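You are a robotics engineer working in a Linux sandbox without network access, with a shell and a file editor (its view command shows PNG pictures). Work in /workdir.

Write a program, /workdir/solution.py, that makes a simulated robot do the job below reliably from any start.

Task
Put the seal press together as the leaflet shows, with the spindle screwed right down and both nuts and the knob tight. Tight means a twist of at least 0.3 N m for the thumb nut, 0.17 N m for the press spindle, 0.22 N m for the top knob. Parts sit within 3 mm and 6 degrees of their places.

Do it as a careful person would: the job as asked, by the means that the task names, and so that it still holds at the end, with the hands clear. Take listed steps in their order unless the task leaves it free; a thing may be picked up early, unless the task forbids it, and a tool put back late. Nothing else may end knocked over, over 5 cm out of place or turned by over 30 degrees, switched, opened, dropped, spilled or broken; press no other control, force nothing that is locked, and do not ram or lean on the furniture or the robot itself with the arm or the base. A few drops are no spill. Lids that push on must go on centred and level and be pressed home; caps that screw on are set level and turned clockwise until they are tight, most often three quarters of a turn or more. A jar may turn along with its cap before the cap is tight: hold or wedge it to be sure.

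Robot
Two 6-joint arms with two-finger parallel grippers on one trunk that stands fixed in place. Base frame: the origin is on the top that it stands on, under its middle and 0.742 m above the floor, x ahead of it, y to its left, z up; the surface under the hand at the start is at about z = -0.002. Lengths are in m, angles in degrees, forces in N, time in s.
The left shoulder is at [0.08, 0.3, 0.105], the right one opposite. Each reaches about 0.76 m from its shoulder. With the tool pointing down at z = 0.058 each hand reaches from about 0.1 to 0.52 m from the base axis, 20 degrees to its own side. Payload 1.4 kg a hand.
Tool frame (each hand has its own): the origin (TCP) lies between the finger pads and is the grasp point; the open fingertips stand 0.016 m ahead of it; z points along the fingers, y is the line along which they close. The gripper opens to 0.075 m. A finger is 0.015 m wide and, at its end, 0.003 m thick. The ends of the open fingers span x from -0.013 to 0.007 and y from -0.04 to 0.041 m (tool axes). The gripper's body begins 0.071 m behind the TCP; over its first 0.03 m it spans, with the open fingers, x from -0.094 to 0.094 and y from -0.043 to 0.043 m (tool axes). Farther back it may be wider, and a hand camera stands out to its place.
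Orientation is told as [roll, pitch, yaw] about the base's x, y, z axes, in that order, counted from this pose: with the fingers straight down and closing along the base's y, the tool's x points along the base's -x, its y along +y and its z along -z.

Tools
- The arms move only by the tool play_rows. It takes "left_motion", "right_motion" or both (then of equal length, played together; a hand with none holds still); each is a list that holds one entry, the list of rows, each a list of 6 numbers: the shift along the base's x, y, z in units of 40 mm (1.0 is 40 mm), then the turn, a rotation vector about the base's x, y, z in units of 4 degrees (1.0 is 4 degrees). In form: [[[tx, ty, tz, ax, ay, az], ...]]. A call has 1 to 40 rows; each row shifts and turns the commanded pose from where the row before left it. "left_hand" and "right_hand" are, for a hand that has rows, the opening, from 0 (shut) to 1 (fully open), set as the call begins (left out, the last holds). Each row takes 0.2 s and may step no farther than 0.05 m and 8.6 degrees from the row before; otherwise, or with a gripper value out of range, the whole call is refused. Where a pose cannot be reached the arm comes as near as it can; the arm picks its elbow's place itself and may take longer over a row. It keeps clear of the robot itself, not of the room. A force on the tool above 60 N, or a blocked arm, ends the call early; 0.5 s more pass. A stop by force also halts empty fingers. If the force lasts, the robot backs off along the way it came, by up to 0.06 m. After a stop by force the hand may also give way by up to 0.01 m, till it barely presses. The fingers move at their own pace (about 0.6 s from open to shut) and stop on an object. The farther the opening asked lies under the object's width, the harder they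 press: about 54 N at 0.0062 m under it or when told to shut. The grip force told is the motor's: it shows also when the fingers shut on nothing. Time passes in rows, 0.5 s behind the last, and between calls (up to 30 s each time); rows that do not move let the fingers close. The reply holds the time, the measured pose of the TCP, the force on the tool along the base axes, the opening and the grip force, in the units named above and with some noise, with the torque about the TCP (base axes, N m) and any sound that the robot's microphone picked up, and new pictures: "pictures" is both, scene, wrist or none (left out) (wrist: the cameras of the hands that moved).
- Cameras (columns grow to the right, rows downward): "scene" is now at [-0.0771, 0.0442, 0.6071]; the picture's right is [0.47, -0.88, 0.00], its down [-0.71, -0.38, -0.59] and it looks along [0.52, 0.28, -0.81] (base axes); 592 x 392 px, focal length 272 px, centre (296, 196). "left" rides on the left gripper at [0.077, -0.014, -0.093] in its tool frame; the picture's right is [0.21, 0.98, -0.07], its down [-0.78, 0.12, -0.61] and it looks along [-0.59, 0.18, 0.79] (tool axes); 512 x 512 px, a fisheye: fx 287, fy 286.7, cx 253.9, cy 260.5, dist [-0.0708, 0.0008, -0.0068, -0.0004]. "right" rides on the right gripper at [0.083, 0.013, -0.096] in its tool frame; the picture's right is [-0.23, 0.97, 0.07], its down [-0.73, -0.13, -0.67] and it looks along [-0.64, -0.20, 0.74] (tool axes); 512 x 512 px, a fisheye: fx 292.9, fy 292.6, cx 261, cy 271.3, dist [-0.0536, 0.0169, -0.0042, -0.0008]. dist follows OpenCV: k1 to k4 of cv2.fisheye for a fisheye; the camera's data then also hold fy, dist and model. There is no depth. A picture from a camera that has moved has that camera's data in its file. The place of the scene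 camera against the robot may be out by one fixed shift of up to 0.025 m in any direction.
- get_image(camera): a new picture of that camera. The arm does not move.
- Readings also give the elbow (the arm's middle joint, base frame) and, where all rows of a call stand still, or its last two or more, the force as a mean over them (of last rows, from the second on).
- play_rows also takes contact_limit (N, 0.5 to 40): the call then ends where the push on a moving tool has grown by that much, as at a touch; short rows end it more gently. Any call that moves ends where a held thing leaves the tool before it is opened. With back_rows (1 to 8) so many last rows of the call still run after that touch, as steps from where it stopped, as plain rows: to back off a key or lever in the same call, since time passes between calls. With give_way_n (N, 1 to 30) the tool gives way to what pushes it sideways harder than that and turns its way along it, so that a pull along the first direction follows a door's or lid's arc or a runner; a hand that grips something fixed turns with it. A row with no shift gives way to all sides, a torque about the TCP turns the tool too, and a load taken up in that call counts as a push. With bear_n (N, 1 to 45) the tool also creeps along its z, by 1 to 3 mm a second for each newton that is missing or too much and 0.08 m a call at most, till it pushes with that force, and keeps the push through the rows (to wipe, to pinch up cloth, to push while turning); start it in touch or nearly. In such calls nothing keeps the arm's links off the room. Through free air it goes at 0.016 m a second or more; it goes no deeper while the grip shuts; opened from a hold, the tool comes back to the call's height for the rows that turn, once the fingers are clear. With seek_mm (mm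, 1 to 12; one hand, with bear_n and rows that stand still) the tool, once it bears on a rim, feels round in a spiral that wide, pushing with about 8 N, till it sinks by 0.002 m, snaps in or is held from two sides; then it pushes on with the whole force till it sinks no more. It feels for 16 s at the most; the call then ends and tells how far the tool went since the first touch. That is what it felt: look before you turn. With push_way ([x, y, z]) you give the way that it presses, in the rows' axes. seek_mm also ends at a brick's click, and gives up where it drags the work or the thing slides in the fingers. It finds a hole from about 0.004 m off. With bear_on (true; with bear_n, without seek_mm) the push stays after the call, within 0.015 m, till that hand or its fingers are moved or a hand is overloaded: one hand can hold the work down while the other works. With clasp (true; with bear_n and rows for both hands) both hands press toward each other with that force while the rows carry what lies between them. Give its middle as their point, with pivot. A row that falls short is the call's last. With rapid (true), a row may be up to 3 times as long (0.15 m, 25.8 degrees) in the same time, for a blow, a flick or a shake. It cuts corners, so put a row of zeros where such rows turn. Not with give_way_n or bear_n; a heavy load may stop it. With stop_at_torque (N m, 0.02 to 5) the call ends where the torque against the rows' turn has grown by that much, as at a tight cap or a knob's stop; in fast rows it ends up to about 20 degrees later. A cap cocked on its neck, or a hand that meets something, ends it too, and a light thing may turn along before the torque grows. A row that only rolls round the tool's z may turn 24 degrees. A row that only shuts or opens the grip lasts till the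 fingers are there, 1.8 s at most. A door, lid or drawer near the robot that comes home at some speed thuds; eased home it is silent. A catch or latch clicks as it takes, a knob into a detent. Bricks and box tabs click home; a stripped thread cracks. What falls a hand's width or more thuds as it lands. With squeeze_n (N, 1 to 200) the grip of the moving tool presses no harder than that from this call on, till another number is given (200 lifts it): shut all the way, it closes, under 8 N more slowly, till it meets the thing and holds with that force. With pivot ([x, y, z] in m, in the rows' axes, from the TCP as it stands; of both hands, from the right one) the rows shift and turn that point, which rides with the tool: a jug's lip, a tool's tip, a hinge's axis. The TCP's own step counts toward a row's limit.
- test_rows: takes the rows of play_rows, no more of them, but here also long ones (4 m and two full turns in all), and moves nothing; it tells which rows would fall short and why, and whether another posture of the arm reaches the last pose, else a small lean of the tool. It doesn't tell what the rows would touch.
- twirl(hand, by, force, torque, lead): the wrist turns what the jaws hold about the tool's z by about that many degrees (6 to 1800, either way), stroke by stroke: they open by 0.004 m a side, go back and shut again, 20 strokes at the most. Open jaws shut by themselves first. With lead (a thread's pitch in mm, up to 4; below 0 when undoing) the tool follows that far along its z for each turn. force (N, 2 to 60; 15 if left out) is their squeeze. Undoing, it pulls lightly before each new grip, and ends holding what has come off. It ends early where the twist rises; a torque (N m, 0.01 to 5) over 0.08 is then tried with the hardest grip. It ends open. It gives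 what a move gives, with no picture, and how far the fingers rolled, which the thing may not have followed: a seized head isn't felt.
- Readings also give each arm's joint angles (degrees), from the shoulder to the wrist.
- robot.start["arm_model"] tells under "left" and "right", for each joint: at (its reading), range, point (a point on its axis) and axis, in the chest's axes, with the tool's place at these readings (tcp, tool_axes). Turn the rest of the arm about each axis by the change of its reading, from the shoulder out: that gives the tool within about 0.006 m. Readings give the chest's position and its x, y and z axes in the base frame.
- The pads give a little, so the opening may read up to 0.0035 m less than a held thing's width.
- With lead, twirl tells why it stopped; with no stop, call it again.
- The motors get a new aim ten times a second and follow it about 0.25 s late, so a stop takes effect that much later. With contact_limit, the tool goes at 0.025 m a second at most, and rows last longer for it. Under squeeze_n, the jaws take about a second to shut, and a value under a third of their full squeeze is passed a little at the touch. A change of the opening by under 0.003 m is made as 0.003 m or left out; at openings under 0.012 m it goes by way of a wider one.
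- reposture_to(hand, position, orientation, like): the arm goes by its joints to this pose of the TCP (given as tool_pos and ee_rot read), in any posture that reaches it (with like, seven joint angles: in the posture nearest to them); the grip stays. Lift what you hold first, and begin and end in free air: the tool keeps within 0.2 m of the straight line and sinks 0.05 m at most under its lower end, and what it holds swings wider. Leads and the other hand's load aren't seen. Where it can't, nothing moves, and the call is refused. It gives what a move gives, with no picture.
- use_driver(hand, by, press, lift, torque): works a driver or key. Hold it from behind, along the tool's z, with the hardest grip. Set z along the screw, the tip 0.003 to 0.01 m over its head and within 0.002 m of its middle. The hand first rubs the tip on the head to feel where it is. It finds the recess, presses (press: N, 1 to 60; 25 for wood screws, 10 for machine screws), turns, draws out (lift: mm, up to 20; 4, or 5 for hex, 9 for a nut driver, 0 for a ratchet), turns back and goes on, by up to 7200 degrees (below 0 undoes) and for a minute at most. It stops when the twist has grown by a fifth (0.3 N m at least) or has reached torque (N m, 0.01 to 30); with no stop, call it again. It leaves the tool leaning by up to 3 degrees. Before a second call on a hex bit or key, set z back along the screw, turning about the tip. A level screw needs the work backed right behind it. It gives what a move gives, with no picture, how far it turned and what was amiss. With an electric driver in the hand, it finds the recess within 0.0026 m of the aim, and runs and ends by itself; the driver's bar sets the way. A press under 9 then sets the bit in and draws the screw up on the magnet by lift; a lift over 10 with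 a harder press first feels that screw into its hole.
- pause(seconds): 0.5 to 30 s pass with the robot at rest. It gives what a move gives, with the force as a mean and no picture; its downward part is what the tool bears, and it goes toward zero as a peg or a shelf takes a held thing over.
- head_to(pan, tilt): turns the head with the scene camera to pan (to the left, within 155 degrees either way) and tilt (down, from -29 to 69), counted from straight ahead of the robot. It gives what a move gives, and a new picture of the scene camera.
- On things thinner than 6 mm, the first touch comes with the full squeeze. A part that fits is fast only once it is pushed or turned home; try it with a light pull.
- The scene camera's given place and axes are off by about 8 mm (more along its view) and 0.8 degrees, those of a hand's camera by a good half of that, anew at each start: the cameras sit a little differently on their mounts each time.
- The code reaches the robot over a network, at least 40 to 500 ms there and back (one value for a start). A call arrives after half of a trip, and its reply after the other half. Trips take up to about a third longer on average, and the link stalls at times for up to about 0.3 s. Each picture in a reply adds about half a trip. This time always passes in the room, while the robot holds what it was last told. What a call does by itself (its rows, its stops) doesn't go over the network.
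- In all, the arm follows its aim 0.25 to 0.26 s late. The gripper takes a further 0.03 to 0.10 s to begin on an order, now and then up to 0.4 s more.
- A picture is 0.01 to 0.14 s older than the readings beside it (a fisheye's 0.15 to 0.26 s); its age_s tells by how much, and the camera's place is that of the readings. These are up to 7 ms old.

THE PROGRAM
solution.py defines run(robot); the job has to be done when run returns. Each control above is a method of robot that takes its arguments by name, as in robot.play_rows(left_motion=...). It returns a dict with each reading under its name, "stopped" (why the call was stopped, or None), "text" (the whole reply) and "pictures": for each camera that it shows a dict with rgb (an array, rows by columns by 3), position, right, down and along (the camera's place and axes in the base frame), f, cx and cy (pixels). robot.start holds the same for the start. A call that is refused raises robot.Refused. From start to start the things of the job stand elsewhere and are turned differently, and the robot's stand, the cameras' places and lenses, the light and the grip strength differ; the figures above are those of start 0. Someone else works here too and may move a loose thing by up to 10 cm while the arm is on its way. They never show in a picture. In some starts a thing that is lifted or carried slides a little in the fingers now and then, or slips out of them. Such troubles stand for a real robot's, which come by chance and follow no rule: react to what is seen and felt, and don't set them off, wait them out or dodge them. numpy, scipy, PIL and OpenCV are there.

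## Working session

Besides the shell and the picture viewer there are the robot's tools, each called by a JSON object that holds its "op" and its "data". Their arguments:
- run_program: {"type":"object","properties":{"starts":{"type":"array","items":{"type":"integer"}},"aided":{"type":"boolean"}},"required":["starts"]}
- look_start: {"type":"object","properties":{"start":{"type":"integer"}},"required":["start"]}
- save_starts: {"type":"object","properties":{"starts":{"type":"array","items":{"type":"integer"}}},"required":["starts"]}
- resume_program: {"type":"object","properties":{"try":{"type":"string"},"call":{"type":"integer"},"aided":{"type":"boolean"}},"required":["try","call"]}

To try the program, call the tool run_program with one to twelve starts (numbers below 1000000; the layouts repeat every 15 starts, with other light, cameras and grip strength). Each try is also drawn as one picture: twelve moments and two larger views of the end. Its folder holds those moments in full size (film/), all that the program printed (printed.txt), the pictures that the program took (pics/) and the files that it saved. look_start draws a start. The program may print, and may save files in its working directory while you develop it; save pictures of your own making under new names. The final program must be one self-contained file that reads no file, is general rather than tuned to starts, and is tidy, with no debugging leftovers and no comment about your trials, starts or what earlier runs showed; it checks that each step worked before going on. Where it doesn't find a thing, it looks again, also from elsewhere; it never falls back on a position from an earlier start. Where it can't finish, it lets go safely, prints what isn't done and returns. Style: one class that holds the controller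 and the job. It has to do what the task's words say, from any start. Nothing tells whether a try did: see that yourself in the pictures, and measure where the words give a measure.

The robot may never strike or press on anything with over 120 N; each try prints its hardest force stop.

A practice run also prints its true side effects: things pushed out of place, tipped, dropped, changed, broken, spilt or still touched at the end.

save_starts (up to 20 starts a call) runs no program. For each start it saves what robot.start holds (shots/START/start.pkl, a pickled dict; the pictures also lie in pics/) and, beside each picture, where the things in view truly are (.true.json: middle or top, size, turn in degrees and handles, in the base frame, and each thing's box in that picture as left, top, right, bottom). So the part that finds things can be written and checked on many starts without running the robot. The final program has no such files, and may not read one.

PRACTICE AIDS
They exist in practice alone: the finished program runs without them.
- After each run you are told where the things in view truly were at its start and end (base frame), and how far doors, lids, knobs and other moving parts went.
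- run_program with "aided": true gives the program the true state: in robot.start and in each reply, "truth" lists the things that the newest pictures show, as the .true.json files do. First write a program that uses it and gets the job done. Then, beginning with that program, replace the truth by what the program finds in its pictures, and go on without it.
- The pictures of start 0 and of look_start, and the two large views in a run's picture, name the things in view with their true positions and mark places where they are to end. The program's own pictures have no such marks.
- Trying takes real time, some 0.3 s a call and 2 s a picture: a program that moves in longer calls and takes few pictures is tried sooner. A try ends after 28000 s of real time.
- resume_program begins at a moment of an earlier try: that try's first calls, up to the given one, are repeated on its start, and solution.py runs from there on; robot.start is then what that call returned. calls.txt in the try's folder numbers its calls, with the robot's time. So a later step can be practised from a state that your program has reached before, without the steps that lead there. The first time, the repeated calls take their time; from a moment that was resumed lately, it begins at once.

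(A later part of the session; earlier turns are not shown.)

View /workdir/runs/002_start1/pics/000_scene.png

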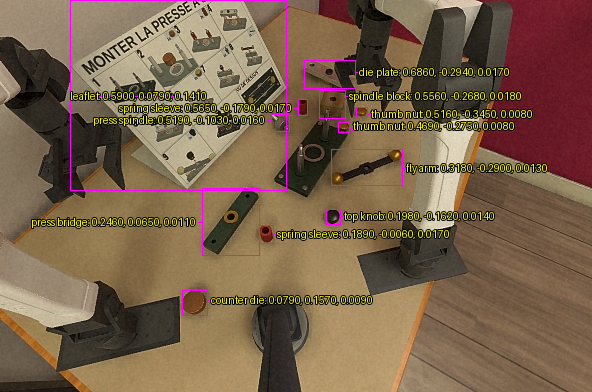

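```bash
cd /workdir && mkdir -p tmp tools && cat > tools/tab.py <<'E'
import json,glob,sys,pickle,numpy as np
for s in sorted(int(p.split('/')[1]) for p in glob.glob('shots/*')):
    if len(sys.argv)>1 and str(s) not in sys.argv[1:]: continue
    seen={}
    for c in ['scene','left','right']:
        for t in json.load(open(f'shots/{s}/pics/000_{c}.true.json'))['things']:
            seen[(t['name'],tuple(t['centre']))]=t
    d=pickle.load(open(f'shots/{s}/start.pkl','rb'))
    print('== start',s,d['head pan, tilt'],d['left_tool_pos'],d['right_tool_pos'],d['pictures']['scene']['f'],d['pictures']['scene']['rgb'].shape)
    for k,t in sorted(seen.items()):
        c=np.array(t['centre'])
        print('  ',t['name'].ljust(14),t['centre'],t['size'],t['yaw'],t['tilt'],t['foot_top_z'],'rL %.2f rR %.2f'%(np.hypot(c[0]-.06,c[1]-.3),np.hypot(c[0]-.06,c[1]+.3)),{a:b for a,b in t.items() if a not in('name','centre','size','yaw','tilt','foot_top_z','box')})
E
python3 tools/tab.py
python3 -c "
import cv2,numpy as np
S=[0,1,2,3,5,6,7,8,9,10,11,12,13,14]
ims=[cv2.imread(f'shots/{s}/pics/000_scene.png') for s in S]
for im,s in zip(ims,S): cv2.putText(im,str(s),(5,25),0,0.9,(0,255,255),2)
ims=[cv2.resize(i,None,fx=1.6,fy=1.6,interpolation=cv2.INTER_CUBIC) for i in ims]
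ims+= [ims[0]*0]*2
for k in range(4):
    a=ims[4*k:4*k+4]
    cv2.imwrite(f'tmp/m{k}.png',np.vstack([np.hstack(a[:2]),np.hstack(a[2:])]))
"
```

```text
== start 0 [28.0, 54.1] [0.3993, 0.2962, 0.1299] [0.3997, -0.2965, 0.1307] 272.1 (392, 592, 3)
   counter die    [0.233, 0.085, 0.006] [0.037, 0.037, 0.017] -48.0 0 [-0.002, 0.014] rL 0.28 rR 0.42 {}
   die plate      [0.244, 0.224, 0.014] [0.144, 0.039, 0.031] 58.0 0 [-0.002, 0.029] rL 0.20 rR 0.56 {}
   fly arm        [0.314, -0.038, 0.01] [0.179, 0.028, 0.025] -122.0 0 [-0.002, 0.023] rL 0.42 rR 0.36 {}
   leaflet        [0.685, 0.015, 0.139] [0.445, 0.204, 0.281] -132.0 0 [-0.002, 0.279] rL 0.69 rR 0.70 {}
   press bridge   [0.612, 0.515, 0.008] [0.144, 0.033, 0.02] 173.0 0 [-0.002, 0.018] rL 0.59 rR 0.98 {}
   press spindle  [0.186, 0.02, 0.034] [0.029, 0.029, 0.062] -139.0 0 [0.003, 0.064] rL 0.31 rR 0.34 {}
   spindle block  [0.186, 0.02, 0.014] [0.056, 0.056, 0.032] -150.0 0 [-0.002, 0.03] rL 0.31 rR 0.34 {}
   spring sleeve  [0.098, -0.004, 0.014] [0.023, 0.023, 0.031] 104.0 0 [-0.002, 0.029] rL 0.31 rR 0.30 {}
   spring sleeve  [0.654, 0.193, 0.014] [0.023, 0.023, 0.031] -17.0 0 [-0.002, 0.029] rL 0.60 rR 0.77 {}
   thumb nut      [0.06, 0.137, 0.005] [0.025, 0.025, 0.015] 29.0 0 [-0.002, 0.013] rL 0.16 rR 0.44 {}
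   thumb nut      [0.473, 0.364, 0.005] [0.025, 0.025, 0.015] 141.0 0 [-0.002, 0.013] rL 0.42 rR 0.78 {}
   top knob       [0.415, 0.289, 0.011] [0.027, 0.027, 0.026] 62.0 0 [-0.002, 0.024] rL 0.36 rR 0.69 {}
== start 1 [-11.9, 59.4] [0.3083, 0.2962, 0.1295] [0.3992, -0.2971, 0.1307] 287.2 (392, 592, 3)
   counter die    [0.079, 0.157, 0.009] [0.043, 0.043, 0.019] 40.0 0 [-0.001, 0.018] rL 0.14 rR 0.46 {}
   die plate      [0.686, -0.294, 0.017] [0.166, 0.045, 0.036] 41.0 0 [-0.001, 0.035] rL 0.86 rR 0.63 {}
   fly arm        [0.318, -0.29, 0.013] [0.206, 0.032, 0.029] -78.0 0 [-0.001, 0.028] rL 0.64 rR 0.26 {}
   leaflet        [0.59, 0.079, 0.141] [0.451, 0.207, 0.285] -45.0 0 [-0.001, 0.284] rL 0.57 rR 0.65 {}
   press bridge   [0.246, 0.065, 0.011] [0.166, 0.038, 0.023] -41.0 0 [-0.001, 0.023] rL 0.30 rR 0.41 {}
   press spindle  [0.519, -0.103, 0.016] [0.033, 0.033, 0.071] -153.0 90 [-0.001, 0.033] rL 0.61 rR 0.50 {}
   spindle block  [0.556, -0.268, 0.018] [0.064, 0.064, 0.037] -26.0 0 [-0.001, 0.036] rL 0.75 rR 0.50 {}
   spring sleeve  [0.189, -0.006, 0.017] [0.027, 0.027, 0.036] 43.0 0 [-0.001, 0.035] rL 0.33 rR 0.32 {}
   spring sleeve  [0.565, -0.179, 0.017] [0.027, 0.027, 0.036] 21.0 0 [-0.001, 0.035] rL 0.70 rR 0.52 {}
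   thumb nut      [0.469, -0.275, 0.008] [0.029, 0.029, 0.017] -36.0 0 [-0.001, 0.016] rL 0.71 rR 0.41 {}
   thumb nut      [0.516, -0.345, 0.008] [0.029, 0.029, 0.017] -39.0 0 [-0.001, 0.016] rL 0.79 rR 0.46 {}
   top knob       [0.198, -0.162, 0.014] [0.031, 0.031, 0.03] -78.0 0 [-0.001, 0.029] rL 0.48 rR 0.20 {}
== start 2 [-6.7, 63.4] [0.3993, 0.2965, 0.1313] [0.3994, -0.2973, 0.1307] 303.5 (392, 592, 3)
   counter die    [0.285, -0.45, 0.0] [0.039, 0.039, 0.018] -60.0 0 [-0.009, 0.009] rL 0.78 rR 0.27 {}
   die plate      [0.205, 0.199, 0.008] [0.152, 0.041, 0.033] -66.0 0 [-0.009, 0.024] rL 0.18 rR 0.52 {}
   fly arm        [0.435, -0.304, 0.004] [0.189, 0.029, 0.026] -74.0 0 [-0.009, 0.018] rL 0.71 rR 0.38 {}
   leaflet        [0.59, -0.272, 0.126] [0.426, 0.195, 0.269] -86.0 0 [-0.009, 0.26] rL 0.78 rR 0.53 {}
   press bridge   [0.407, 0.152, 0.002] [0.152, 0.035, 0.021] 68.0 0 [-0.009, 0.013] rL 0.38 rR 0.57 {}
   press spindle  [0.275, -0.291, 0.006] [0.03, 0.03, 0.065] 162.0 90 [-0.009, 0.022] rL 0.63 rR 0.22 {}
   spindle block  [0.322, -0.36, 0.008] [0.058, 0.058, 0.034] -39.0 0 [-0.009, 0.025] rL 0.71 rR 0.27 {}
   spring sleeve  [0.129, 0.124, 0.008] [0.024, 0.024, 0.033] 12.0 0 [-0.009, 0.024] rL 0.19 rR 0.43 {}
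   spring sleeve  [0.202, -0.15, 0.008] [0.024, 0.024, 0.033] 24.0 0 [-0.009, 0.024] rL 0.47 rR 0.21 {}
   thumb nut      [0.182, -0.206, -0.001] [0.027, 0.027, 0.016] -84.0 0 [-0.009, 0.007] rL 0.52 rR 0.15 {}
   thumb nut      [0.217, -0.393, -0.001] [0.027, 0.027, 0.016] -99.0 0 [-0.009, 0.007] rL 0.71 rR 0.18 {}
   top knob       [0.329, -0.026, 0.005] [0.028, 0.028, 0.027] 150.0 0 [-0.009, 0.019] rL 0.42 rR 0.38 {}
== start 3 [-4.4, 60.0] [0.3993, 0.2966, 0.1299] [0.399, -0.2968, 0.1304] 282.5 (392, 592, 3)
   counter die    [0.211, -0.237, 0.007] [0.041, 0.041, 0.019] -135.0 0 [-0.003, 0.016] rL 0.56 rR 0.16 {}
   die plate      [0.43, -0.106, 0.015] [0.161, 0.043, 0.035] -154.0 1 [-0.004, 0.035] rL 0.55 rR 0.42 {}
   fly arm        [0.49, -0.261, 0.011] [0.201, 0.031, 0.028] -96.0 0 [-0.003, 0.025] rL 0.71 rR 0.43 {}
   leaflet        [0.622, -0.007, 0.122] [0.396, 0.181, 0.25] -84.0 0 [-0.003, 0.247] rL 0.64 rR 0.63 {}
   press bridge   [0.222, 0.254, 0.009] [0.161, 0.037, 0.023] -57.0 0 [-0.003, 0.02] rL 0.17 rR 0.58 {}
   press spindle  [0.327, -0.386, 0.013] [0.032, 0.032, 0.069] 143.0 90 [-0.003, 0.03] rL 0.74 rR 0.28 {}
   spindle block  [0.37, -0.282, 0.015] [0.062, 0.062, 0.036] -81.0 0 [-0.003, 0.033] rL 0.66 rR 0.31 {}
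   spring sleeve  [0.163, 0.009, 0.015] [0.026, 0.026, 0.035] -61.0 0 [-0.003, 0.032] rL 0.31 rR 0.33 {}
   spring sleeve  [0.346, -0.497, 0.015] [0.026, 0.026, 0.035] 87.0 0 [-0.003, 0.032] rL 0.85 rR 0.35 {}
   thumb nut      [0.191, -0.397, 0.006] [0.028, 0.028, 0.017] -86.0 0 [-0.003, 0.014] rL 0.71 rR 0.16 {}
   thumb nut      [0.314, 0.162, 0.006] [0.028, 0.028, 0.017] -79.0 0 [-0.003, 0.014] rL 0.29 rR 0.53 {}
   top knob       [0.086, 0.015, 0.012] [0.03, 0.03, 0.029] 138.0 0 [-0.003, 0.026] rL 0.29 rR 0.32 {}
== start 5 [10.9, 51.5] [0.308, 0.2965, 0.145] [0.3995, -0.2965, 0.1306] 264.1 (392, 592, 3)
   counter die    [0.387, -0.062, 0.003] [0.04, 0.04, 0.018] 96.0 0 [-0.006, 0.012] rL 0.49 rR 0.40 {}
   die plate      [0.212, -0.172, 0.011] [0.155, 0.042, 0.034] -55.0 0 [-0.006, 0.028] rL 0.50 rR 0.20 {}
   fly arm        [0.516, -0.134, 0.008] [0.192, 0.03, 0.027] -43.0 0 [-0.006, 0.021] rL 0.63 rR 0.49 {}
   leaflet        [0.54, 0.13, 0.121] [0.4, 0.183, 0.253] -52.0 0 [-0.006, 0.247] rL 0.51 rR 0.64 {}
   press bridge   [0.235, 0.207, 0.005] [0.155, 0.036, 0.022] 44.0 0 [-0.006, 0.016] rL 0.20 rR 0.54 {}
   press spindle  [0.446, -0.263, 0.033] [0.031, 0.031, 0.066] 62.0 0 [0.0, 0.066] rL 0.68 rR 0.39 {}
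   spindle block  [0.446, -0.263, 0.012] [0.059, 0.059, 0.035] -39.0 0 [-0.006, 0.029] rL 0.68 rR 0.39 {}
   spring sleeve  [0.348, 0.103, 0.011] [0.025, 0.025, 0.034] 4.0 0 [-0.006, 0.028] rL 0.35 rR 0.50 {}
   spring sleeve  [0.611, -0.351, 0.011] [0.025, 0.025, 0.034] 87.0 0 [-0.006, 0.028] rL 0.85 rR 0.55 {}
   thumb nut      [0.353, -0.292, 0.002] [0.027, 0.027, 0.016] -6.0 0 [-0.006, 0.01] rL 0.66 rR 0.29 {}
   thumb nut      [0.408, -0.155, 0.002] [0.027, 0.027, 0.016] -49.0 0 [-0.006, 0.01] rL 0.57 rR 0.38 {}
   top knob       [0.239, 0.016, 0.008] [0.029, 0.029, 0.028] 142.0 0 [-0.006, 0.022] rL 0.34 rR 0.36 {}
== start 6 [21.5, 54.2] [0.3996, 0.2967, 0.1301] [0.3992, -0.2965, 0.131] 280.4 (392, 592, 3)
   counter die    [0.391, 0.502, 0.002] [0.038, 0.038, 0.017] -108.0 0 [-0.007, 0.01] rL 0.39 rR 0.87 {}
   die plate      [0.119, 0.528, 0.009] [0.149, 0.04, 0.032] 140.0 0 [-0.007, 0.025] rL 0.24 rR 0.83 {}
   fly arm        [0.37, 0.152, 0.006] [0.185, 0.028, 0.026] 125.0 0 [-0.007, 0.019] rL 0.34 rR 0.55 {}
   leaflet        [0.599, 0.12, 0.135] [0.449, 0.206, 0.283] -88.0 0 [-0.007, 0.276] rL 0.57 rR 0.68 {}
   press bridge   [0.198, 0.405, 0.004] [0.149, 0.034, 0.021] 167.0 0 [-0.007, 0.014] rL 0.17 rR 0.72 {}
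   press spindle  [0.325, -0.035, 0.03] [0.03, 0.03, 0.063] -30.0 0 [-0.002, 0.062] rL 0.43 rR 0.37 {}
   spindle block  [0.325, -0.035, 0.01] [0.057, 0.057, 0.033] -55.0 0 [-0.007, 0.026] rL 0.43 rR 0.37 {}
   spring sleeve  [0.128, 0.117, 0.009] [0.024, 0.024, 0.032] 46.0 0 [-0.007, 0.026] rL 0.20 rR 0.42 {}
   spring sleeve  [0.246, -0.142, 0.009] [0.024, 0.024, 0.032] 171.0 0 [-0.007, 0.026] rL 0.48 rR 0.24 {}
   thumb nut      [0.132, -0.017, 0.001] [0.026, 0.026, 0.015] -54.0 0 [-0.007, 0.008] rL 0.33 rR 0.29 {}
   thumb nut      [0.246, 0.011, 0.001] [0.026, 0.026, 0.015] 98.0 0 [-0.007, 0.008] rL 0.34 rR 0.36 {}
   top knob       [0.396, 0.306, 0.006] [0.028, 0.028, 0.027] 93.0 0 [-0.007, 0.02] rL 0.34 rR 0.69 {}
== start 7 [-2.5, 53.2] [0.3993, 0.2964, 0.12] [0.3991, -0.2969, 0.1301] 242.3 (392, 592, 3)
   counter die    [0.469, -0.339, 0.007] [0.041, 0.041, 0.018] -168.0 0 [-0.002, 0.016] rL 0.76 rR 0.41 {}
   die plate      [0.148, 0.004, 0.015] [0.159, 0.043, 0.035] -56.0 0 [-0.002, 0.032] rL 0.31 rR 0.32 {}
   fly arm        [0.27, -0.292, 0.011] [0.198, 0.03, 0.028] -52.0 0 [-0.002, 0.025] rL 0.63 rR 0.21 {}
   leaflet        [0.62, 0.058, 0.126] [0.406, 0.186, 0.256] -46.0 0 [-0.002, 0.254] rL 0.61 rR 0.66 {}
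   press bridge   [0.224, 0.128, 0.009] [0.159, 0.037, 0.022] -61.0 0 [-0.002, 0.02] rL 0.24 rR 0.46 {}
   press spindle  [0.537, -0.175, 0.014] [0.032, 0.032, 0.068] -16.0 90 [-0.003, 0.03] rL 0.67 rR 0.49 {}
   spindle block  [0.505, -0.255, 0.016] [0.061, 0.061, 0.036] -47.0 0 [-0.002, 0.033] rL 0.71 rR 0.45 {}
   spring sleeve  [0.114, -0.125, 0.015] [0.026, 0.026, 0.035] 160.0 0 [-0.002, 0.032] rL 0.43 rR 0.18 {}
   spring sleeve  [0.714, -0.287, 0.015] [0.026, 0.026, 0.035] -159.0 0 [-0.002, 0.032] rL 0.88 rR 0.65 {}
   thumb nut      [0.295, -0.194, 0.006] [0.028, 0.028, 0.016] -138.0 0 [-0.002, 0.014] rL 0.55 rR 0.26 {}
   thumb nut      [0.449, -0.117, 0.006] [0.028, 0.028, 0.016] 138.0 0 [-0.002, 0.014] rL 0.57 rR 0.43 {}
   top knob       [0.324, -0.031, 0.012] [0.03, 0.03, 0.029] 123.0 0 [-0.002, 0.026] rL 0.42 rR 0.38 {}
== start 8 [-20.4, 54.7] [0.3082, 0.2964, 0.1297] [0.3999, -0.2966, 0.1305] 231.5 (392, 592, 3)
   counter die    [0.62, -0.306, -0.001] [0.037, 0.037, 0.017] 92.0 0 [-0.009, 0.008] rL 0.83 rR 0.56 {}
   die plate      [0.255, 0.071, 0.007] [0.144, 0.039, 0.031] 94.0 0 [-0.009, 0.022] rL 0.30 rR 0.42 {}
   fly arm        [0.64, -0.176, 0.003] [0.179, 0.028, 0.025] 127.0 0 [-0.009, 0.016] rL 0.75 rR 0.59 {}
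   leaflet        [0.581, 0.097, 0.123] [0.419, 0.192, 0.264] -42.0 0 [-0.009, 0.255] rL 0.56 rR 0.66 {}
   press bridge   [0.412, -0.039, 0.001] [0.144, 0.033, 0.02] 21.0 0 [-0.009, 0.011] rL 0.49 rR 0.44 {}
   press spindle  [0.487, -0.093, 0.027] [0.029, 0.029, 0.062] 66.0 0 [-0.004, 0.058] rL 0.58 rR 0.47 {}
   spindle block  [0.487, -0.093, 0.007] [0.055, 0.055, 0.032] -25.0 0 [-0.009, 0.023] rL 0.58 rR 0.47 {}
   spring sleeve  [0.172, -0.124, 0.007] [0.023, 0.023, 0.031] -172.0 0 [-0.009, 0.022] rL 0.44 rR 0.21 {}
   spring sleeve  [0.237, 0.183, 0.007] [0.023, 0.023, 0.031] -78.0 0 [-0.009, 0.022] rL 0.21 rR 0.51 {}
   thumb nut      [0.333, -0.333, -0.002] [0.025, 0.025, 0.015] 118.0 0 [-0.009, 0.006] rL 0.69 rR 0.27 {}
   thumb nut      [0.36, -0.267, -0.002] [0.025, 0.025, 0.015] 170.0 0 [-0.009, 0.006] rL 0.64 rR 0.30 {}
   top knob       [0.252, -0.24, 0.004] [0.027, 0.027, 0.026] 144.0 0 [-0.009, 0.017] rL 0.57 rR 0.20 {}
== start 9 [30.1, 59.8] [0.3999, 0.2963, 0.1302] [0.3888, -0.2189, 0.1304] 243.7 (392, 592, 3)
   counter die    [0.137, 0.217, 0.001] [0.041, 0.041, 0.018] -115.0 0 [-0.008, 0.01] rL 0.11 rR 0.52 {}
   die plate      [0.363, 0.521, 0.009] [0.159, 0.043, 0.035] -5.0 0 [-0.008, 0.026] rL 0.38 rR 0.88 {}
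   fly arm        [0.181, 0.356, 0.006] [0.197, 0.03, 0.027] -49.0 0 [-0.008, 0.019] rL 0.13 rR 0.67 {}
   leaflet        [0.537, 0.022, 0.115] [0.391, 0.179, 0.247] -137.0 0 [-0.008, 0.239] rL 0.55 rR 0.58 {}
   press bridge   [0.672, 0.302, 0.003] [0.159, 0.037, 0.022] 101.0 0 [-0.008, 0.014] rL 0.61 rR 0.86 {}
   press spindle  [0.394, 0.113, 0.008] [0.032, 0.032, 0.068] 157.0 90 [-0.008, 0.024] rL 0.38 rR 0.53 {}
   spindle block  [0.209, 0.074, 0.01] [0.061, 0.061, 0.036] -145.0 0 [-0.008, 0.027] rL 0.27 rR 0.40 {}
   spring sleeve  [0.178, -0.019, 0.009] [0.025, 0.025, 0.035] 123.0 0 [-0.008, 0.026] rL 0.34 rR 0.30 {}
   spring sleeve  [0.322, 0.116, 0.009] [0.025, 0.025, 0.035] -2.0 0 [-0.008, 0.026] rL 0.32 rR 0.49 {}
   thumb nut      [0.128, 0.07, 0.0] [0.028, 0.028, 0.016] -145.0 0 [-0.008, 0.008] rL 0.24 rR 0.38 {}
   thumb nut      [0.297, 0.418, 0.0] [0.028, 0.028, 0.016] 141.0 0 [-0.008, 0.008] rL 0.26 rR 0.76 {}
   top knob       [0.439, 0.325, 0.006] [0.03, 0.03, 0.028] 68.0 0 [-0.008, 0.02] rL 0.38 rR 0.73 {}
== start 10 [12.2, 56.9] [0.1875, 0.6259, 0.1175] [0.308, -0.2971, 0.1304] 247.8 (392, 592, 3)
   counter die    [0.096, 0.003, 0.005] [0.04, 0.04, 0.018] -123.0 0 [-0.004, 0.014] rL 0.30 rR 0.31 {}
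   die plate      [0.517, 0.397, 0.013] [0.156, 0.042, 0.034] 158.0 0 [-0.004, 0.03] rL 0.47 rR 0.83 {}
   fly arm        [0.205, -0.097, 0.009] [0.194, 0.03, 0.027] 61.0 0 [-0.004, 0.023] rL 0.42 rR 0.25 {}
   leaflet        [0.596, 0.014, 0.139] [0.453, 0.208, 0.286] -135.0 0 [-0.004, 0.282] rL 0.61 rR 0.62 {}
   press bridge   [0.4, 0.494, 0.007] [0.156, 0.036, 0.022] -173.0 0 [-0.004, 0.018] rL 0.39 rR 0.86 {}
   press spindle  [0.316, 0.027, 0.034] [0.031, 0.031, 0.066] -170.0 0 [0.001, 0.068] rL 0.37 rR 0.42 {}
   spindle block  [0.316, 0.027, 0.013] [0.06, 0.06, 0.035] -156.0 0 [-0.004, 0.031] rL 0.37 rR 0.42 {}
   spring sleeve  [0.167, 0.353, 0.013] [0.025, 0.025, 0.034] -7.0 0 [-0.004, 0.03] rL 0.12 rR 0.66 {}
   spring sleeve  [0.654, 0.269, 0.013] [0.025, 0.025, 0.034] 40.0 0 [-0.004, 0.03] rL 0.59 rR 0.82 {}
   thumb nut      [0.091, 0.115, 0.004] [0.027, 0.027, 0.016] -99.0 0 [-0.004, 0.012] rL 0.19 rR 0.42 {}
   thumb nut      [0.17, 0.127, 0.004] [0.027, 0.027, 0.016] 145.0 0 [-0.004, 0.012] rL 0.21 rR 0.44 {}
   top knob       [0.255, 0.252, 0.01] [0.029, 0.029, 0.028] 85.0 0 [-0.004, 0.024] rL 0.20 rR 0.59 {}
== start 11 [-10.4, 59.5] [0.3083, 0.2965, 0.1479] [0.3995, -0.2972, 0.1305] 301.0 (392, 592, 3)
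   counter die    [0.524, -0.326, 0.009] [0.042, 0.042, 0.019] 15.0 0 [0.0, 0.019] rL 0.78 rR 0.46 {}
   die plate      [0.308, 0.097, 0.017] [0.163, 0.044, 0.035] 152.0 0 [0.0, 0.035] rL 0.32 rR 0.47 {}
   fly arm        [0.468, -0.057, 0.014] [0.202, 0.031, 0.028] 168.0 0 [0.0, 0.028] rL 0.54 rR 0.47 {}
   leaflet        [0.553, 0.114, 0.134] [0.424, 0.194, 0.268] -42.0 0 [0.0, 0.268] rL 0.53 rR 0.64 {}
   press bridge   [0.115, -0.135, 0.011] [0.163, 0.038, 0.023] 148.0 0 [0.0, 0.023] rL 0.44 rR 0.17 {}
   press spindle  [0.596, -0.141, 0.016] [0.033, 0.033, 0.069] 15.0 90 [-0.001, 0.033] rL 0.69 rR 0.56 {}
   spindle block  [0.494, -0.224, 0.018] [0.063, 0.063, 0.037] -17.0 180 [0.0, 0.036] rL 0.68 rR 0.44 {}
   spring sleeve  [0.133, -0.016, 0.017] [0.026, 0.026, 0.035] 29.0 0 [0.0, 0.035] rL 0.32 rR 0.29 {}
   spring sleeve  [0.669, -0.254, 0.017] [0.026, 0.026, 0.035] 30.0 0 [0.0, 0.035] rL 0.82 rR 0.61 {}
   thumb nut      [0.192, 0.053, 0.008] [0.028, 0.028, 0.017] 45.0 0 [0.0, 0.016] rL 0.28 rR 0.38 {}
   thumb nut      [0.571, -0.267, 0.008] [0.028, 0.028, 0.017] -21.0 0 [0.0, 0.016] rL 0.76 rR 0.51 {}
   top knob       [0.246, 0.244, 0.014] [0.03, 0.03, 0.029] -96.0 0 [0.0, 0.029] rL 0.19 rR 0.57 {}
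== start 12 [-26.3, 60.3] [0.3996, 0.2965, 0.1111] [0.3995, -0.2964, 0.1306] 300.6 (392, 592, 3)
   counter die    [0.521, -0.504, 0.005] [0.039, 0.039, 0.018] 30.0 0 [-0.004, 0.014] rL 0.93 rR 0.50 {}
   die plate      [0.448, -0.115, 0.013] [0.154, 0.041, 0.034] -54.0 0 [-0.004, 0.03] rL 0.57 rR 0.43 {}
   fly arm        [0.738, -0.32, 0.01] [0.191, 0.029, 0.027] -104.0 0 [-0.004, 0.023] rL 0.92 rR 0.68 {}
   leaflet        [0.587, -0.007, 0.133] [0.434, 0.199, 0.274] -54.0 0 [-0.004, 0.27] rL 0.61 rR 0.60 {}
   press bridge   [0.165, -0.096, 0.007] [0.154, 0.035, 0.022] -152.0 0 [-0.004, 0.018] rL 0.41 rR 0.23 {}
   press spindle  [0.508, -0.401, 0.011] [0.031, 0.031, 0.066] -78.0 90 [-0.006, 0.029] rL 0.83 rR 0.46 {}
   spindle block  [0.535, -0.349, 0.014] [0.059, 0.059, 0.035] -69.0 0 [-0.004, 0.031] rL 0.80 rR 0.48 {}
   spring sleeve  [0.174, 0.084, 0.013] [0.025, 0.025, 0.034] -28.0 0 [-0.004, 0.03] rL 0.24 rR 0.40 {}
   thumb nut      [0.07, 0.048, 0.004] [0.027, 0.027, 0.016] -2.0 0 [-0.004, 0.012] rL 0.25 rR 0.35 {}
   thumb nut      [0.258, -0.364, 0.004] [0.027, 0.027, 0.016] 70.0 0 [-0.004, 0.012] rL 0.69 rR 0.21 {}
   top knob       [0.256, 0.004, 0.01] [0.029, 0.029, 0.028] 149.0 0 [-0.004, 0.024] rL 0.36 rR 0.36 {}
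== start 13 [-15.8, 55.7] [0.3995, 0.2966, 0.1301] [0.3992, -0.2968, 0.1307] 269.1 (392, 592, 3)
   counter die    [0.11, 0.085, 0.006] [0.04, 0.04, 0.018] -139.0 0 [-0.003, 0.015] rL 0.22 rR 0.39 {}
   die plate      [0.497, -0.27, 0.014] [0.156, 0.042, 0.034] -88.0 0 [-0.003, 0.031] rL 0.72 rR 0.44 {}
   fly arm        [0.421, -0.078, 0.011] [0.194, 0.03, 0.027] 57.0 0 [-0.003, 0.024] rL 0.52 rR 0.42 {}
   leaflet        [0.654, -0.142, 0.133] [0.431, 0.198, 0.272] -85.0 0 [-0.003, 0.27] rL 0.74 rR 0.61 {}
   press bridge   [0.316, 0.217, 0.008] [0.156, 0.036, 0.022] -145.0 0 [-0.003, 0.019] rL 0.27 rR 0.58 {}
   press spindle  [0.411, -0.215, 0.013] [0.031, 0.031, 0.067] 3.0 90 [-0.003, 0.029] rL 0.62 rR 0.36 {}
   spindle block  [0.348, -0.308, 0.015] [0.06, 0.06, 0.035] 36.0 180 [-0.003, 0.032] rL 0.67 rR 0.29 {}
   spring sleeve  [0.07, -0.089, 0.014] [0.025, 0.025, 0.034] 166.0 0 [-0.003, 0.031] rL 0.39 rR 0.21 {}
   spring sleeve  [0.486, -0.433, 0.014] [0.025, 0.025, 0.034] 65.0 0 [-0.003, 0.031] rL 0.85 rR 0.45 {}
   thumb nut      [0.262, -0.279, 0.005] [0.027, 0.027, 0.016] -168.0 0 [-0.003, 0.013] rL 0.61 rR 0.20 {}
   thumb nut      [0.33, -0.388, 0.005] [0.027, 0.027, 0.016] -103.0 0 [-0.003, 0.013] rL 0.74 rR 0.28 {}
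   top knob       [0.204, -0.08, 0.011] [0.029, 0.029, 0.028] -142.0 0 [-0.003, 0.025] rL 0.41 rR 0.26 {}
== start 14 [23.7, 56.9] [0.3996, 0.2965, 0.115] [0.3088, -0.2962, 0.1808] 256.6 (392, 592, 3)
   counter die    [0.171, 0.14, 0.003] [0.04, 0.04, 0.018] -99.0 0 [-0.006, 0.012] rL 0.19 rR 0.45 {}
   die plate      [0.555, 0.245, 0.011] [0.156, 0.042, 0.034] -116.0 0 [-0.006, 0.028] rL 0.50 rR 0.74 {}
   fly arm        [0.221, -0.136, 0.007] [0.194, 0.03, 0.027] -145.0 0 [-0.006, 0.021] rL 0.46 rR 0.23 {}
   leaflet        [0.543, -0.081, 0.134] [0.443, 0.203, 0.28] -139.0 0 [-0.006, 0.273] rL 0.62 rR 0.53 {}
   press bridge   [0.404, 0.475, 0.005] [0.156, 0.036, 0.022] 44.0 0 [-0.006, 0.016] rL 0.39 rR 0.85 {}
   press spindle  [0.275, 0.027, 0.009] [0.031, 0.031, 0.067] -110.0 90 [-0.013, 0.032] rL 0.35 rR 0.39 {}
   spindle block  [0.185, 0.001, 0.011] [0.06, 0.06, 0.035] -92.0 0 [-0.006, 0.029] rL 0.32 rR 0.33 {}
   spring sleeve  [0.069, -0.088, 0.011] [0.025, 0.025, 0.034] -91.0 0 [-0.006, 0.028] rL 0.39 rR 0.21 {}
   spring sleeve  [0.386, -0.004, 0.011] [0.025, 0.025, 0.034] 90.0 0 [-0.006, 0.028] rL 0.45 rR 0.44 {}
   thumb nut      [0.07, 0.127, 0.002] [0.027, 0.027, 0.016] -120.0 0 [-0.006, 0.01] rL 0.17 rR 0.43 {}
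   thumb nut      [0.475, 0.094, 0.002] [0.027, 0.027, 0.016] -92.0 0 [-0.006, 0.01] rL 0.46 rR 0.57 {}
   top knob       [0.412, 0.295, 0.008] [0.029, 0.029, 0.028] -52.0 0 [-0.006, 0.022] rL 0.35 rR 0.69 {}
```

View /workdir/tmp/m0.png

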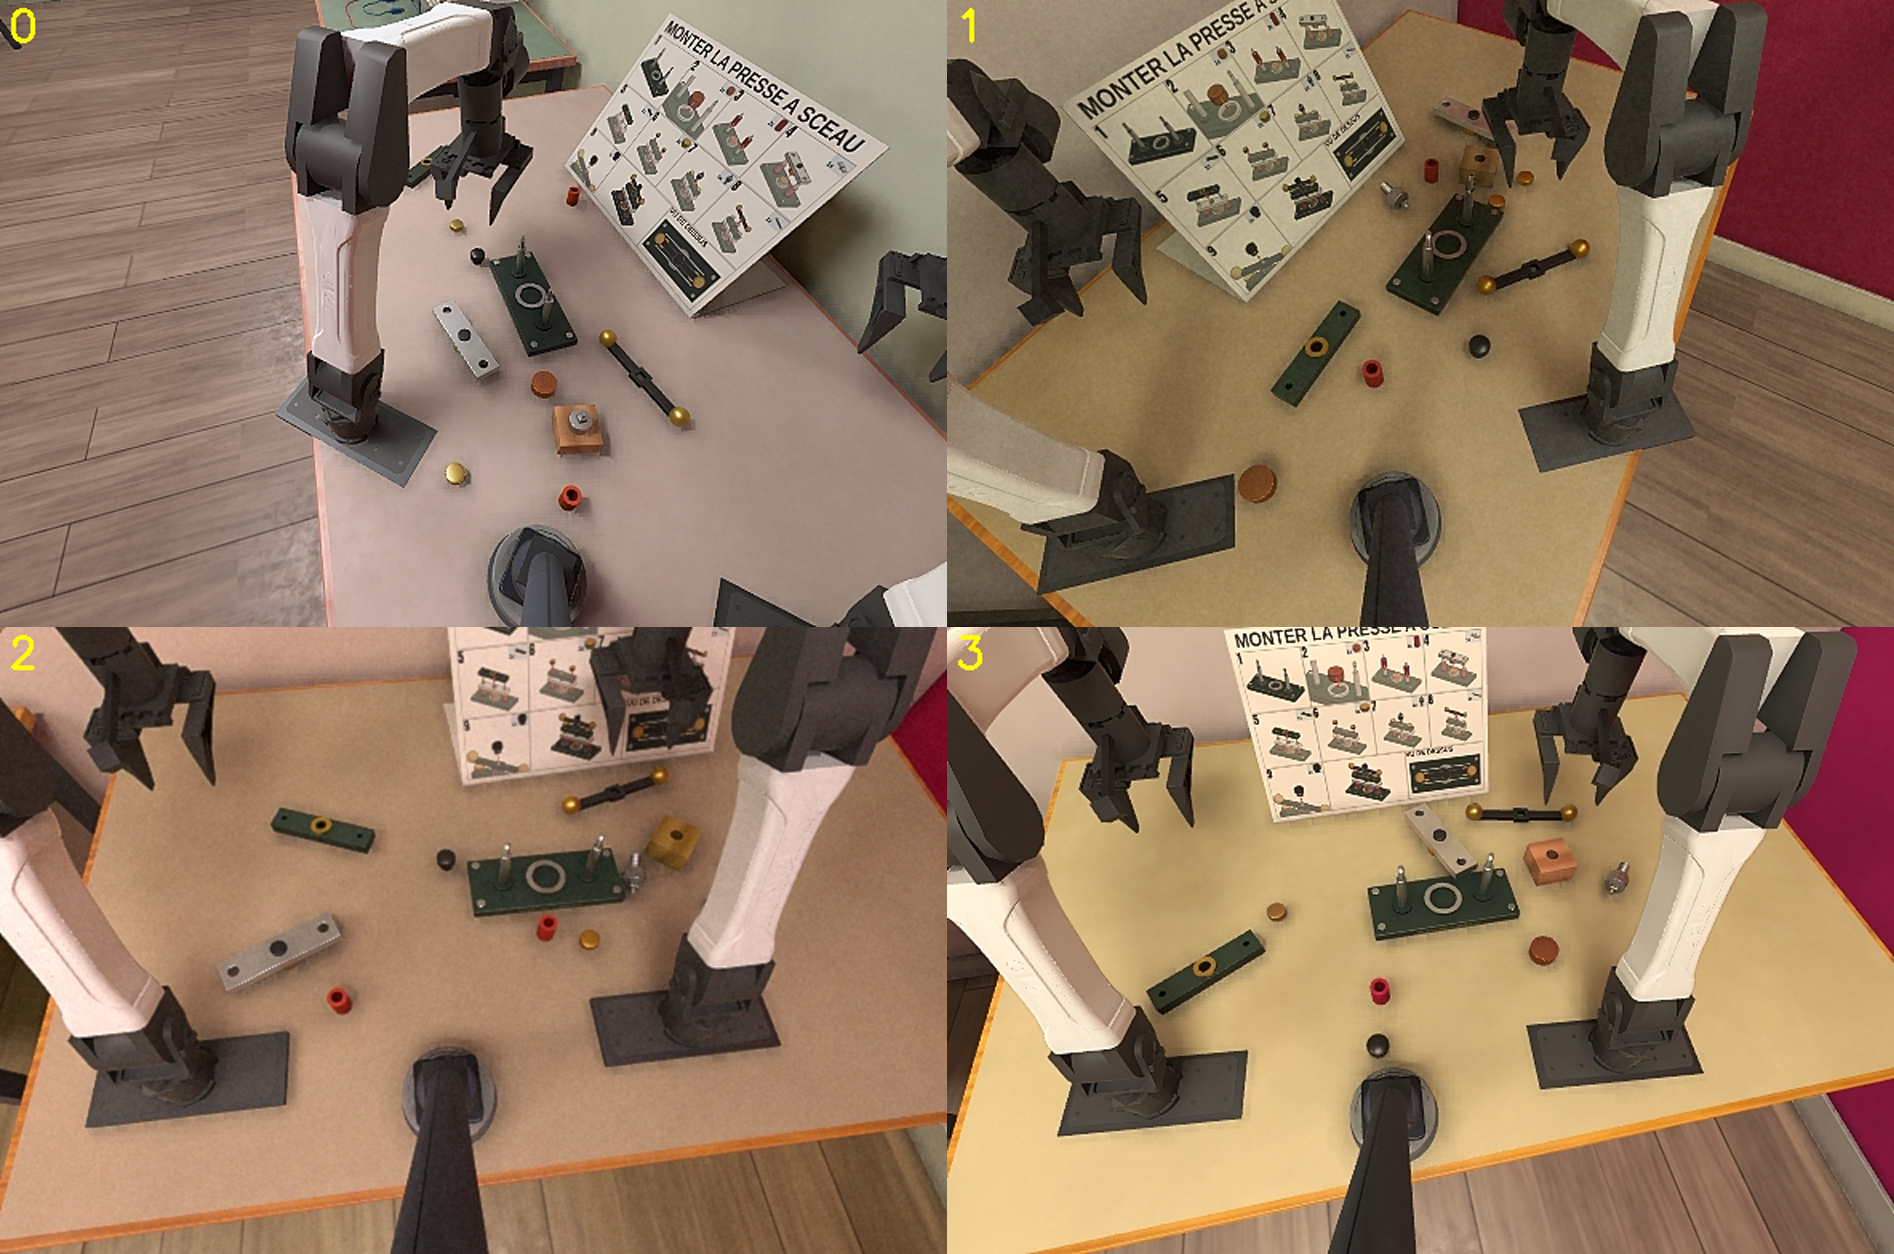

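View /workdir/tmp/m1.png

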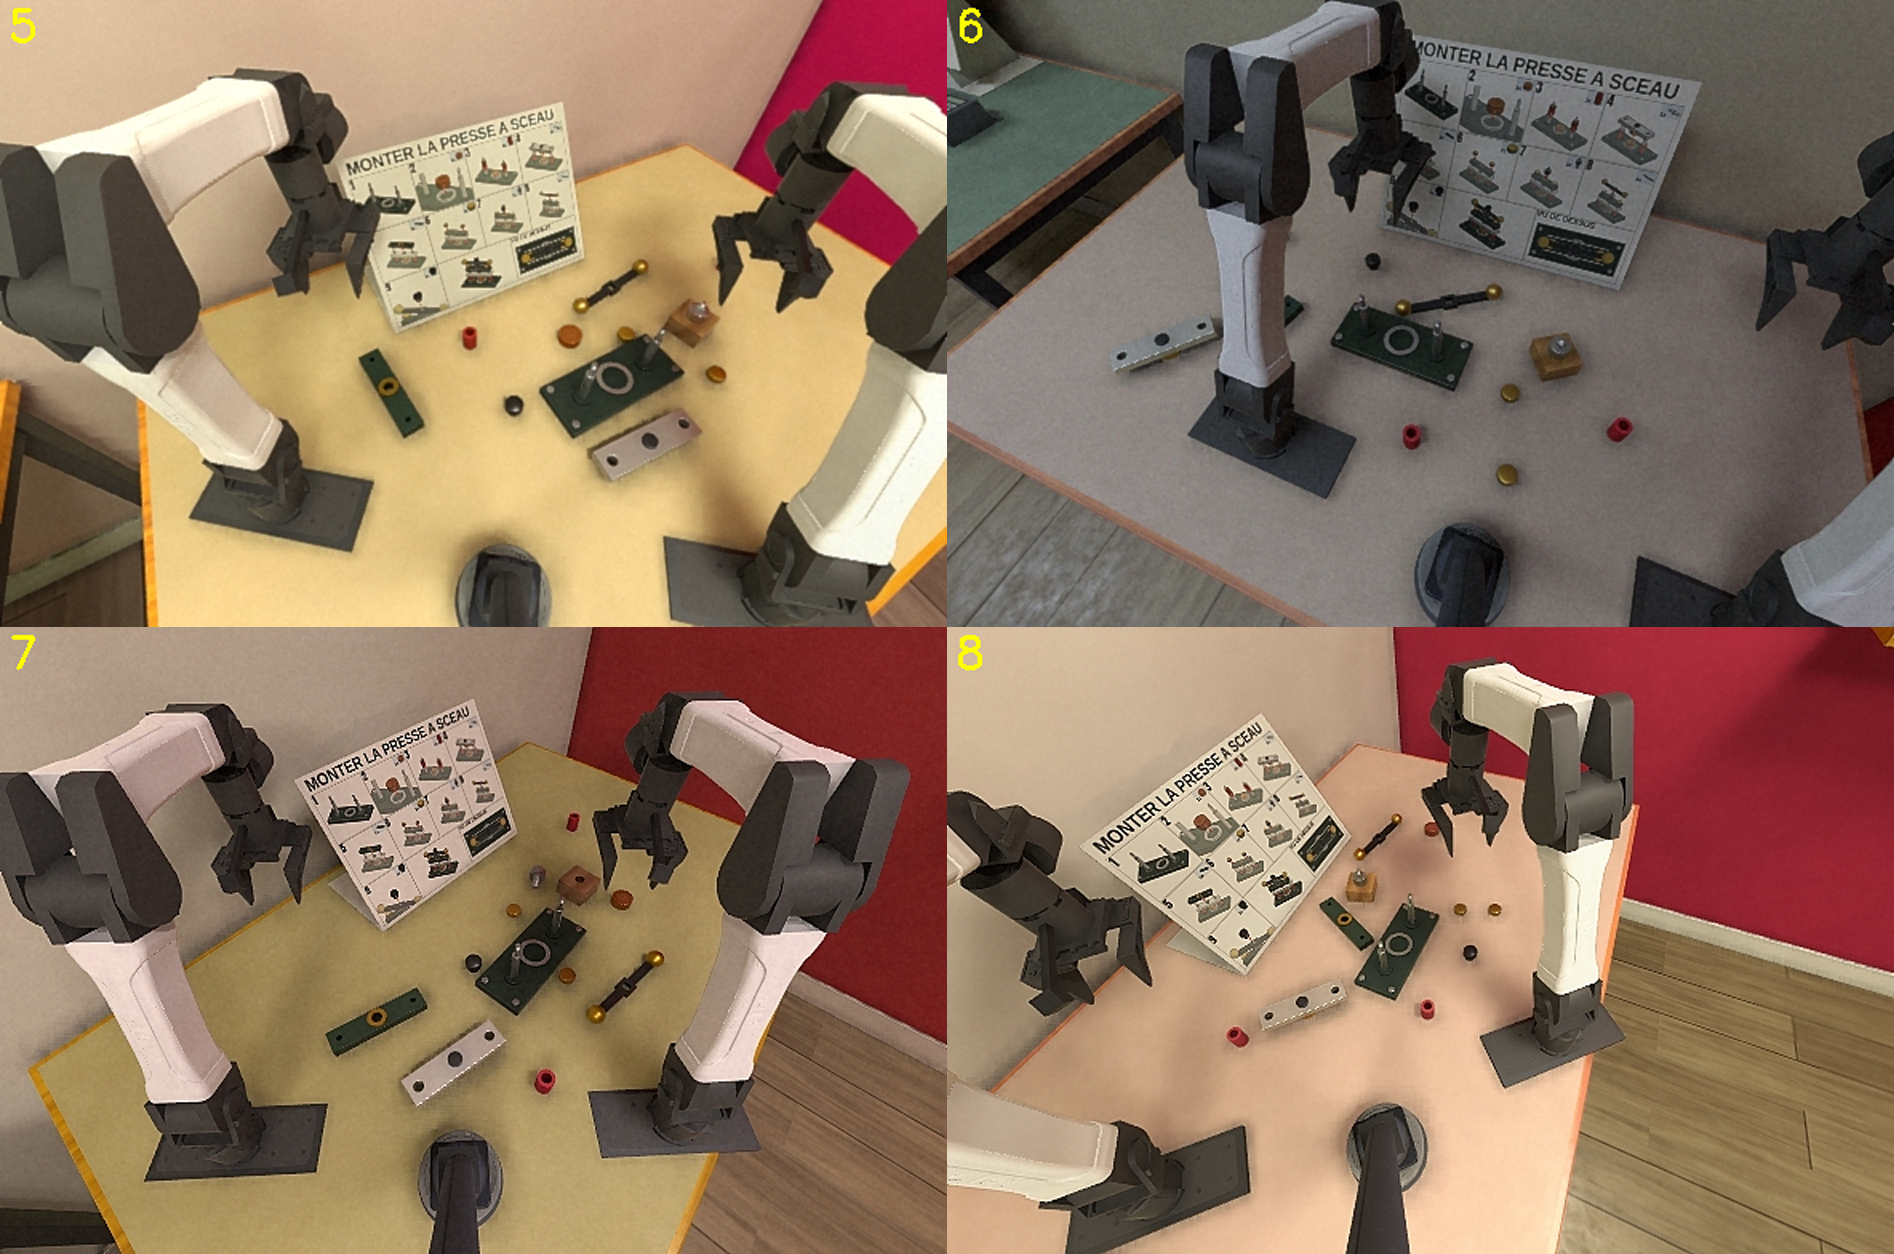

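View /workdir/tmp/m2.png

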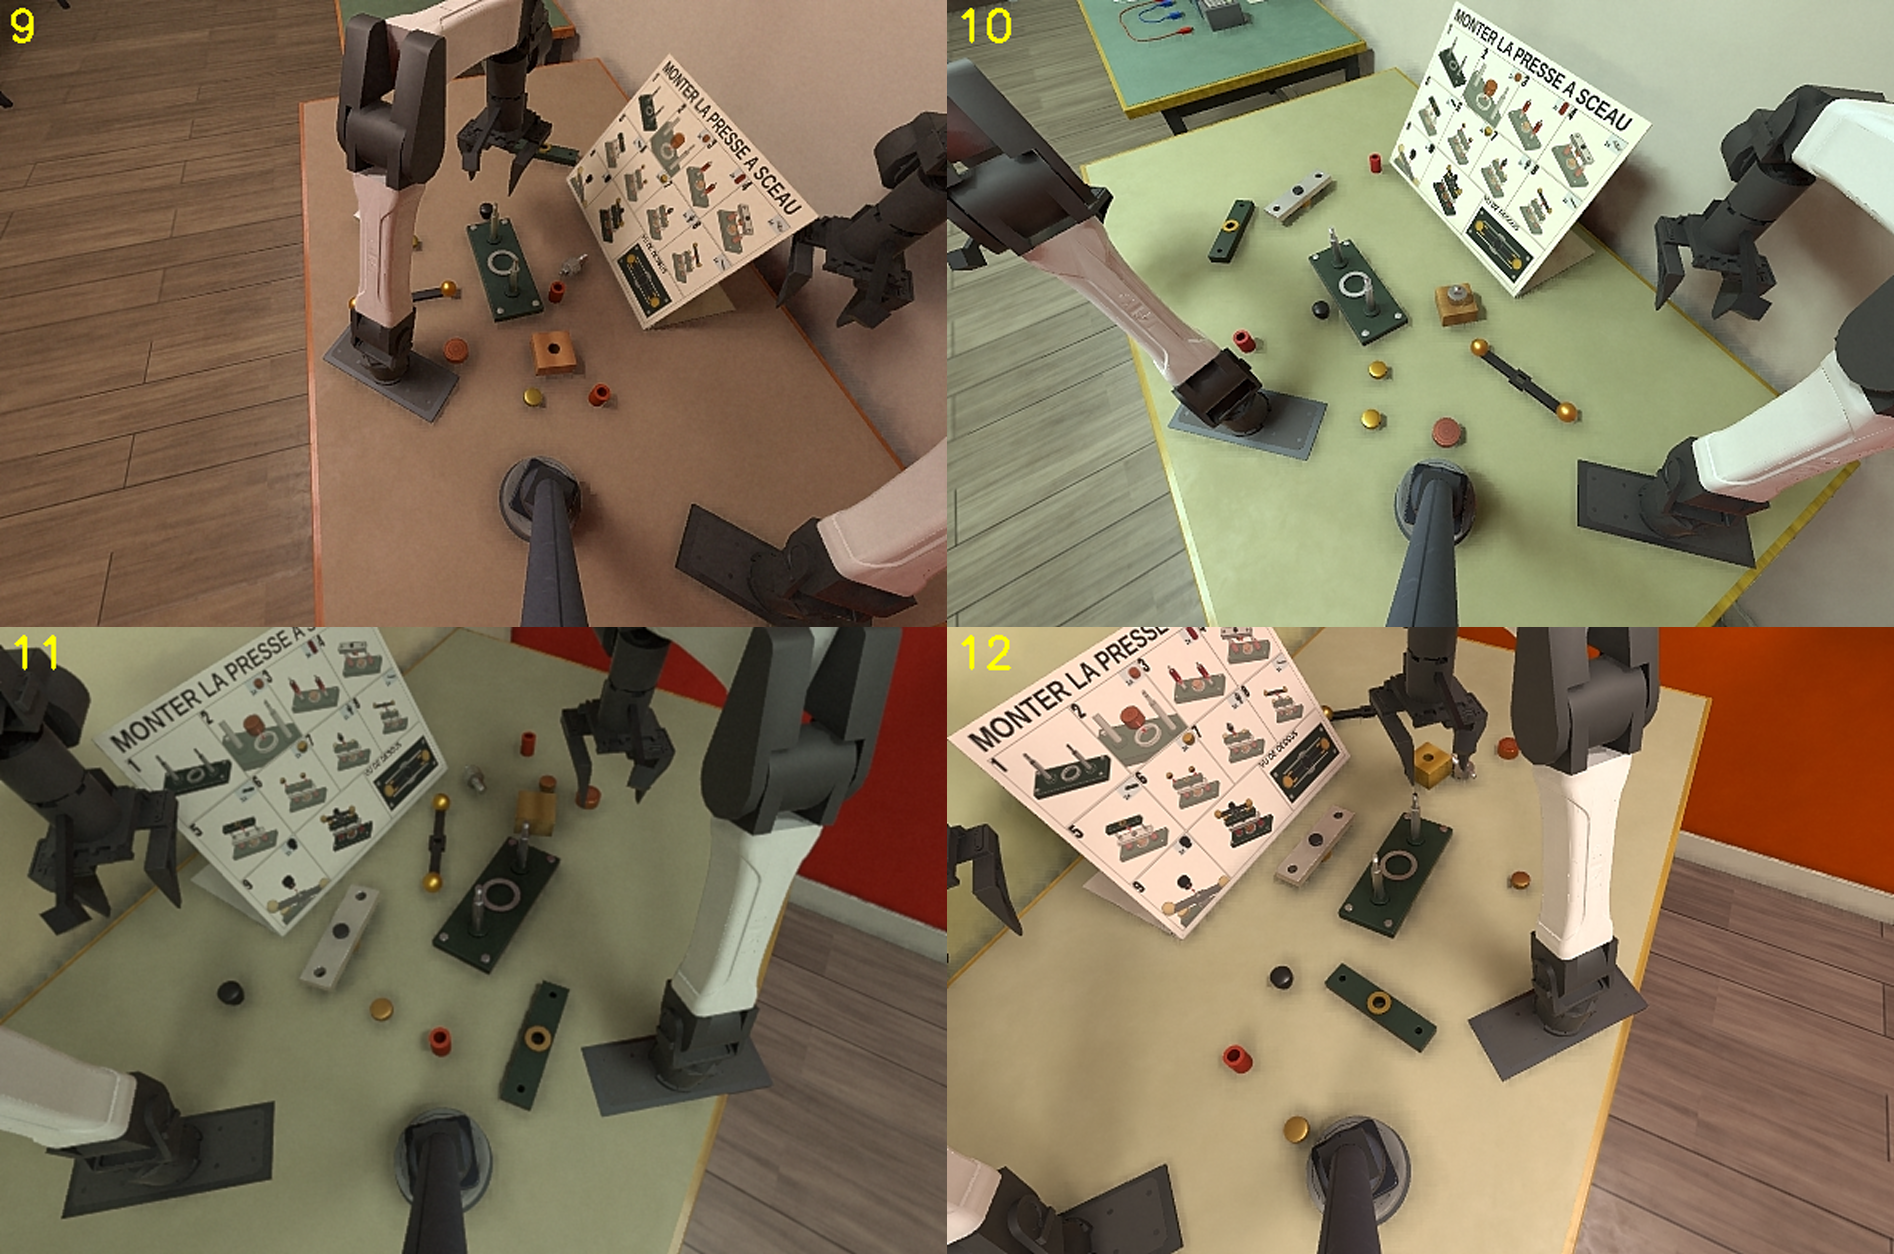

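{"op": "save_starts", "data": {"starts": [15,16,17,18,19,20,21,22,23,24,25,26,27,28,29,30,31,34]}}

```text
shots/15: start.pkl, pics/000_scene.true.json, pics/000_right.true.json, pics/000_left.true.json
shots/16: start.pkl, pics/000_scene.true.json, pics/000_right.true.json, pics/000_left.true.json
shots/17: start.pkl, pics/000_scene.true.json, pics/000_right.true.json, pics/000_left.true.json
shots/18: start.pkl, pics/000_scene.true.json, pics/000_right.true.json, pics/000_left.true.json
start 19: the simulator could not run this start; take another
shots/20: start.pkl, pics/000_scene.true.json, pics/000_right.true.json, pics/000_left.true.json
shots/21: start.pkl, pics/000_scene.true.json, pics/000_right.true.json, pics/000_left.true.json
shots/22: start.pkl, pics/000_scene.true.json, pics/000_right.true.json, pics/000_left.true.json
shots/23: start.pkl, pics/000_scene.true.json, pics/000_right.true.json, pics/000_left.true.json
shots/24: start.pkl, pics/000_scene.true.json, pics/000_right.true.json, pics/000_left.true.json
shots/25: start.pkl, pics/000_scene.true.json, pics/000_right.true.json, pics/000_left.true.json
shots/26: start.pkl, pics/000_scene.true.json, pics/000_right.true.json, pics/000_left.true.json
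shots/27: start.pkl, pics/000_scene.true.json, pics/000_right.true.json, pics/000_left.true.json
shots/28: start.pkl, pics/000_scene.true.json, pics/000_right.true.json, pics/000_left.true.json
shots/29: start.pkl, pics/000_scene.true.json, pics/000_right.true.json, pics/000_left.true.json
shots/30: start.pkl, pics/000_scene.true.json, pics/000_right.true.json, pics/000_left.true.json
shots/31: start.pkl, pics/000_scene.true.json, pics/000_right.true.json, pics/000_left.true.json
start 34: the simulator could not run this start; take another
```

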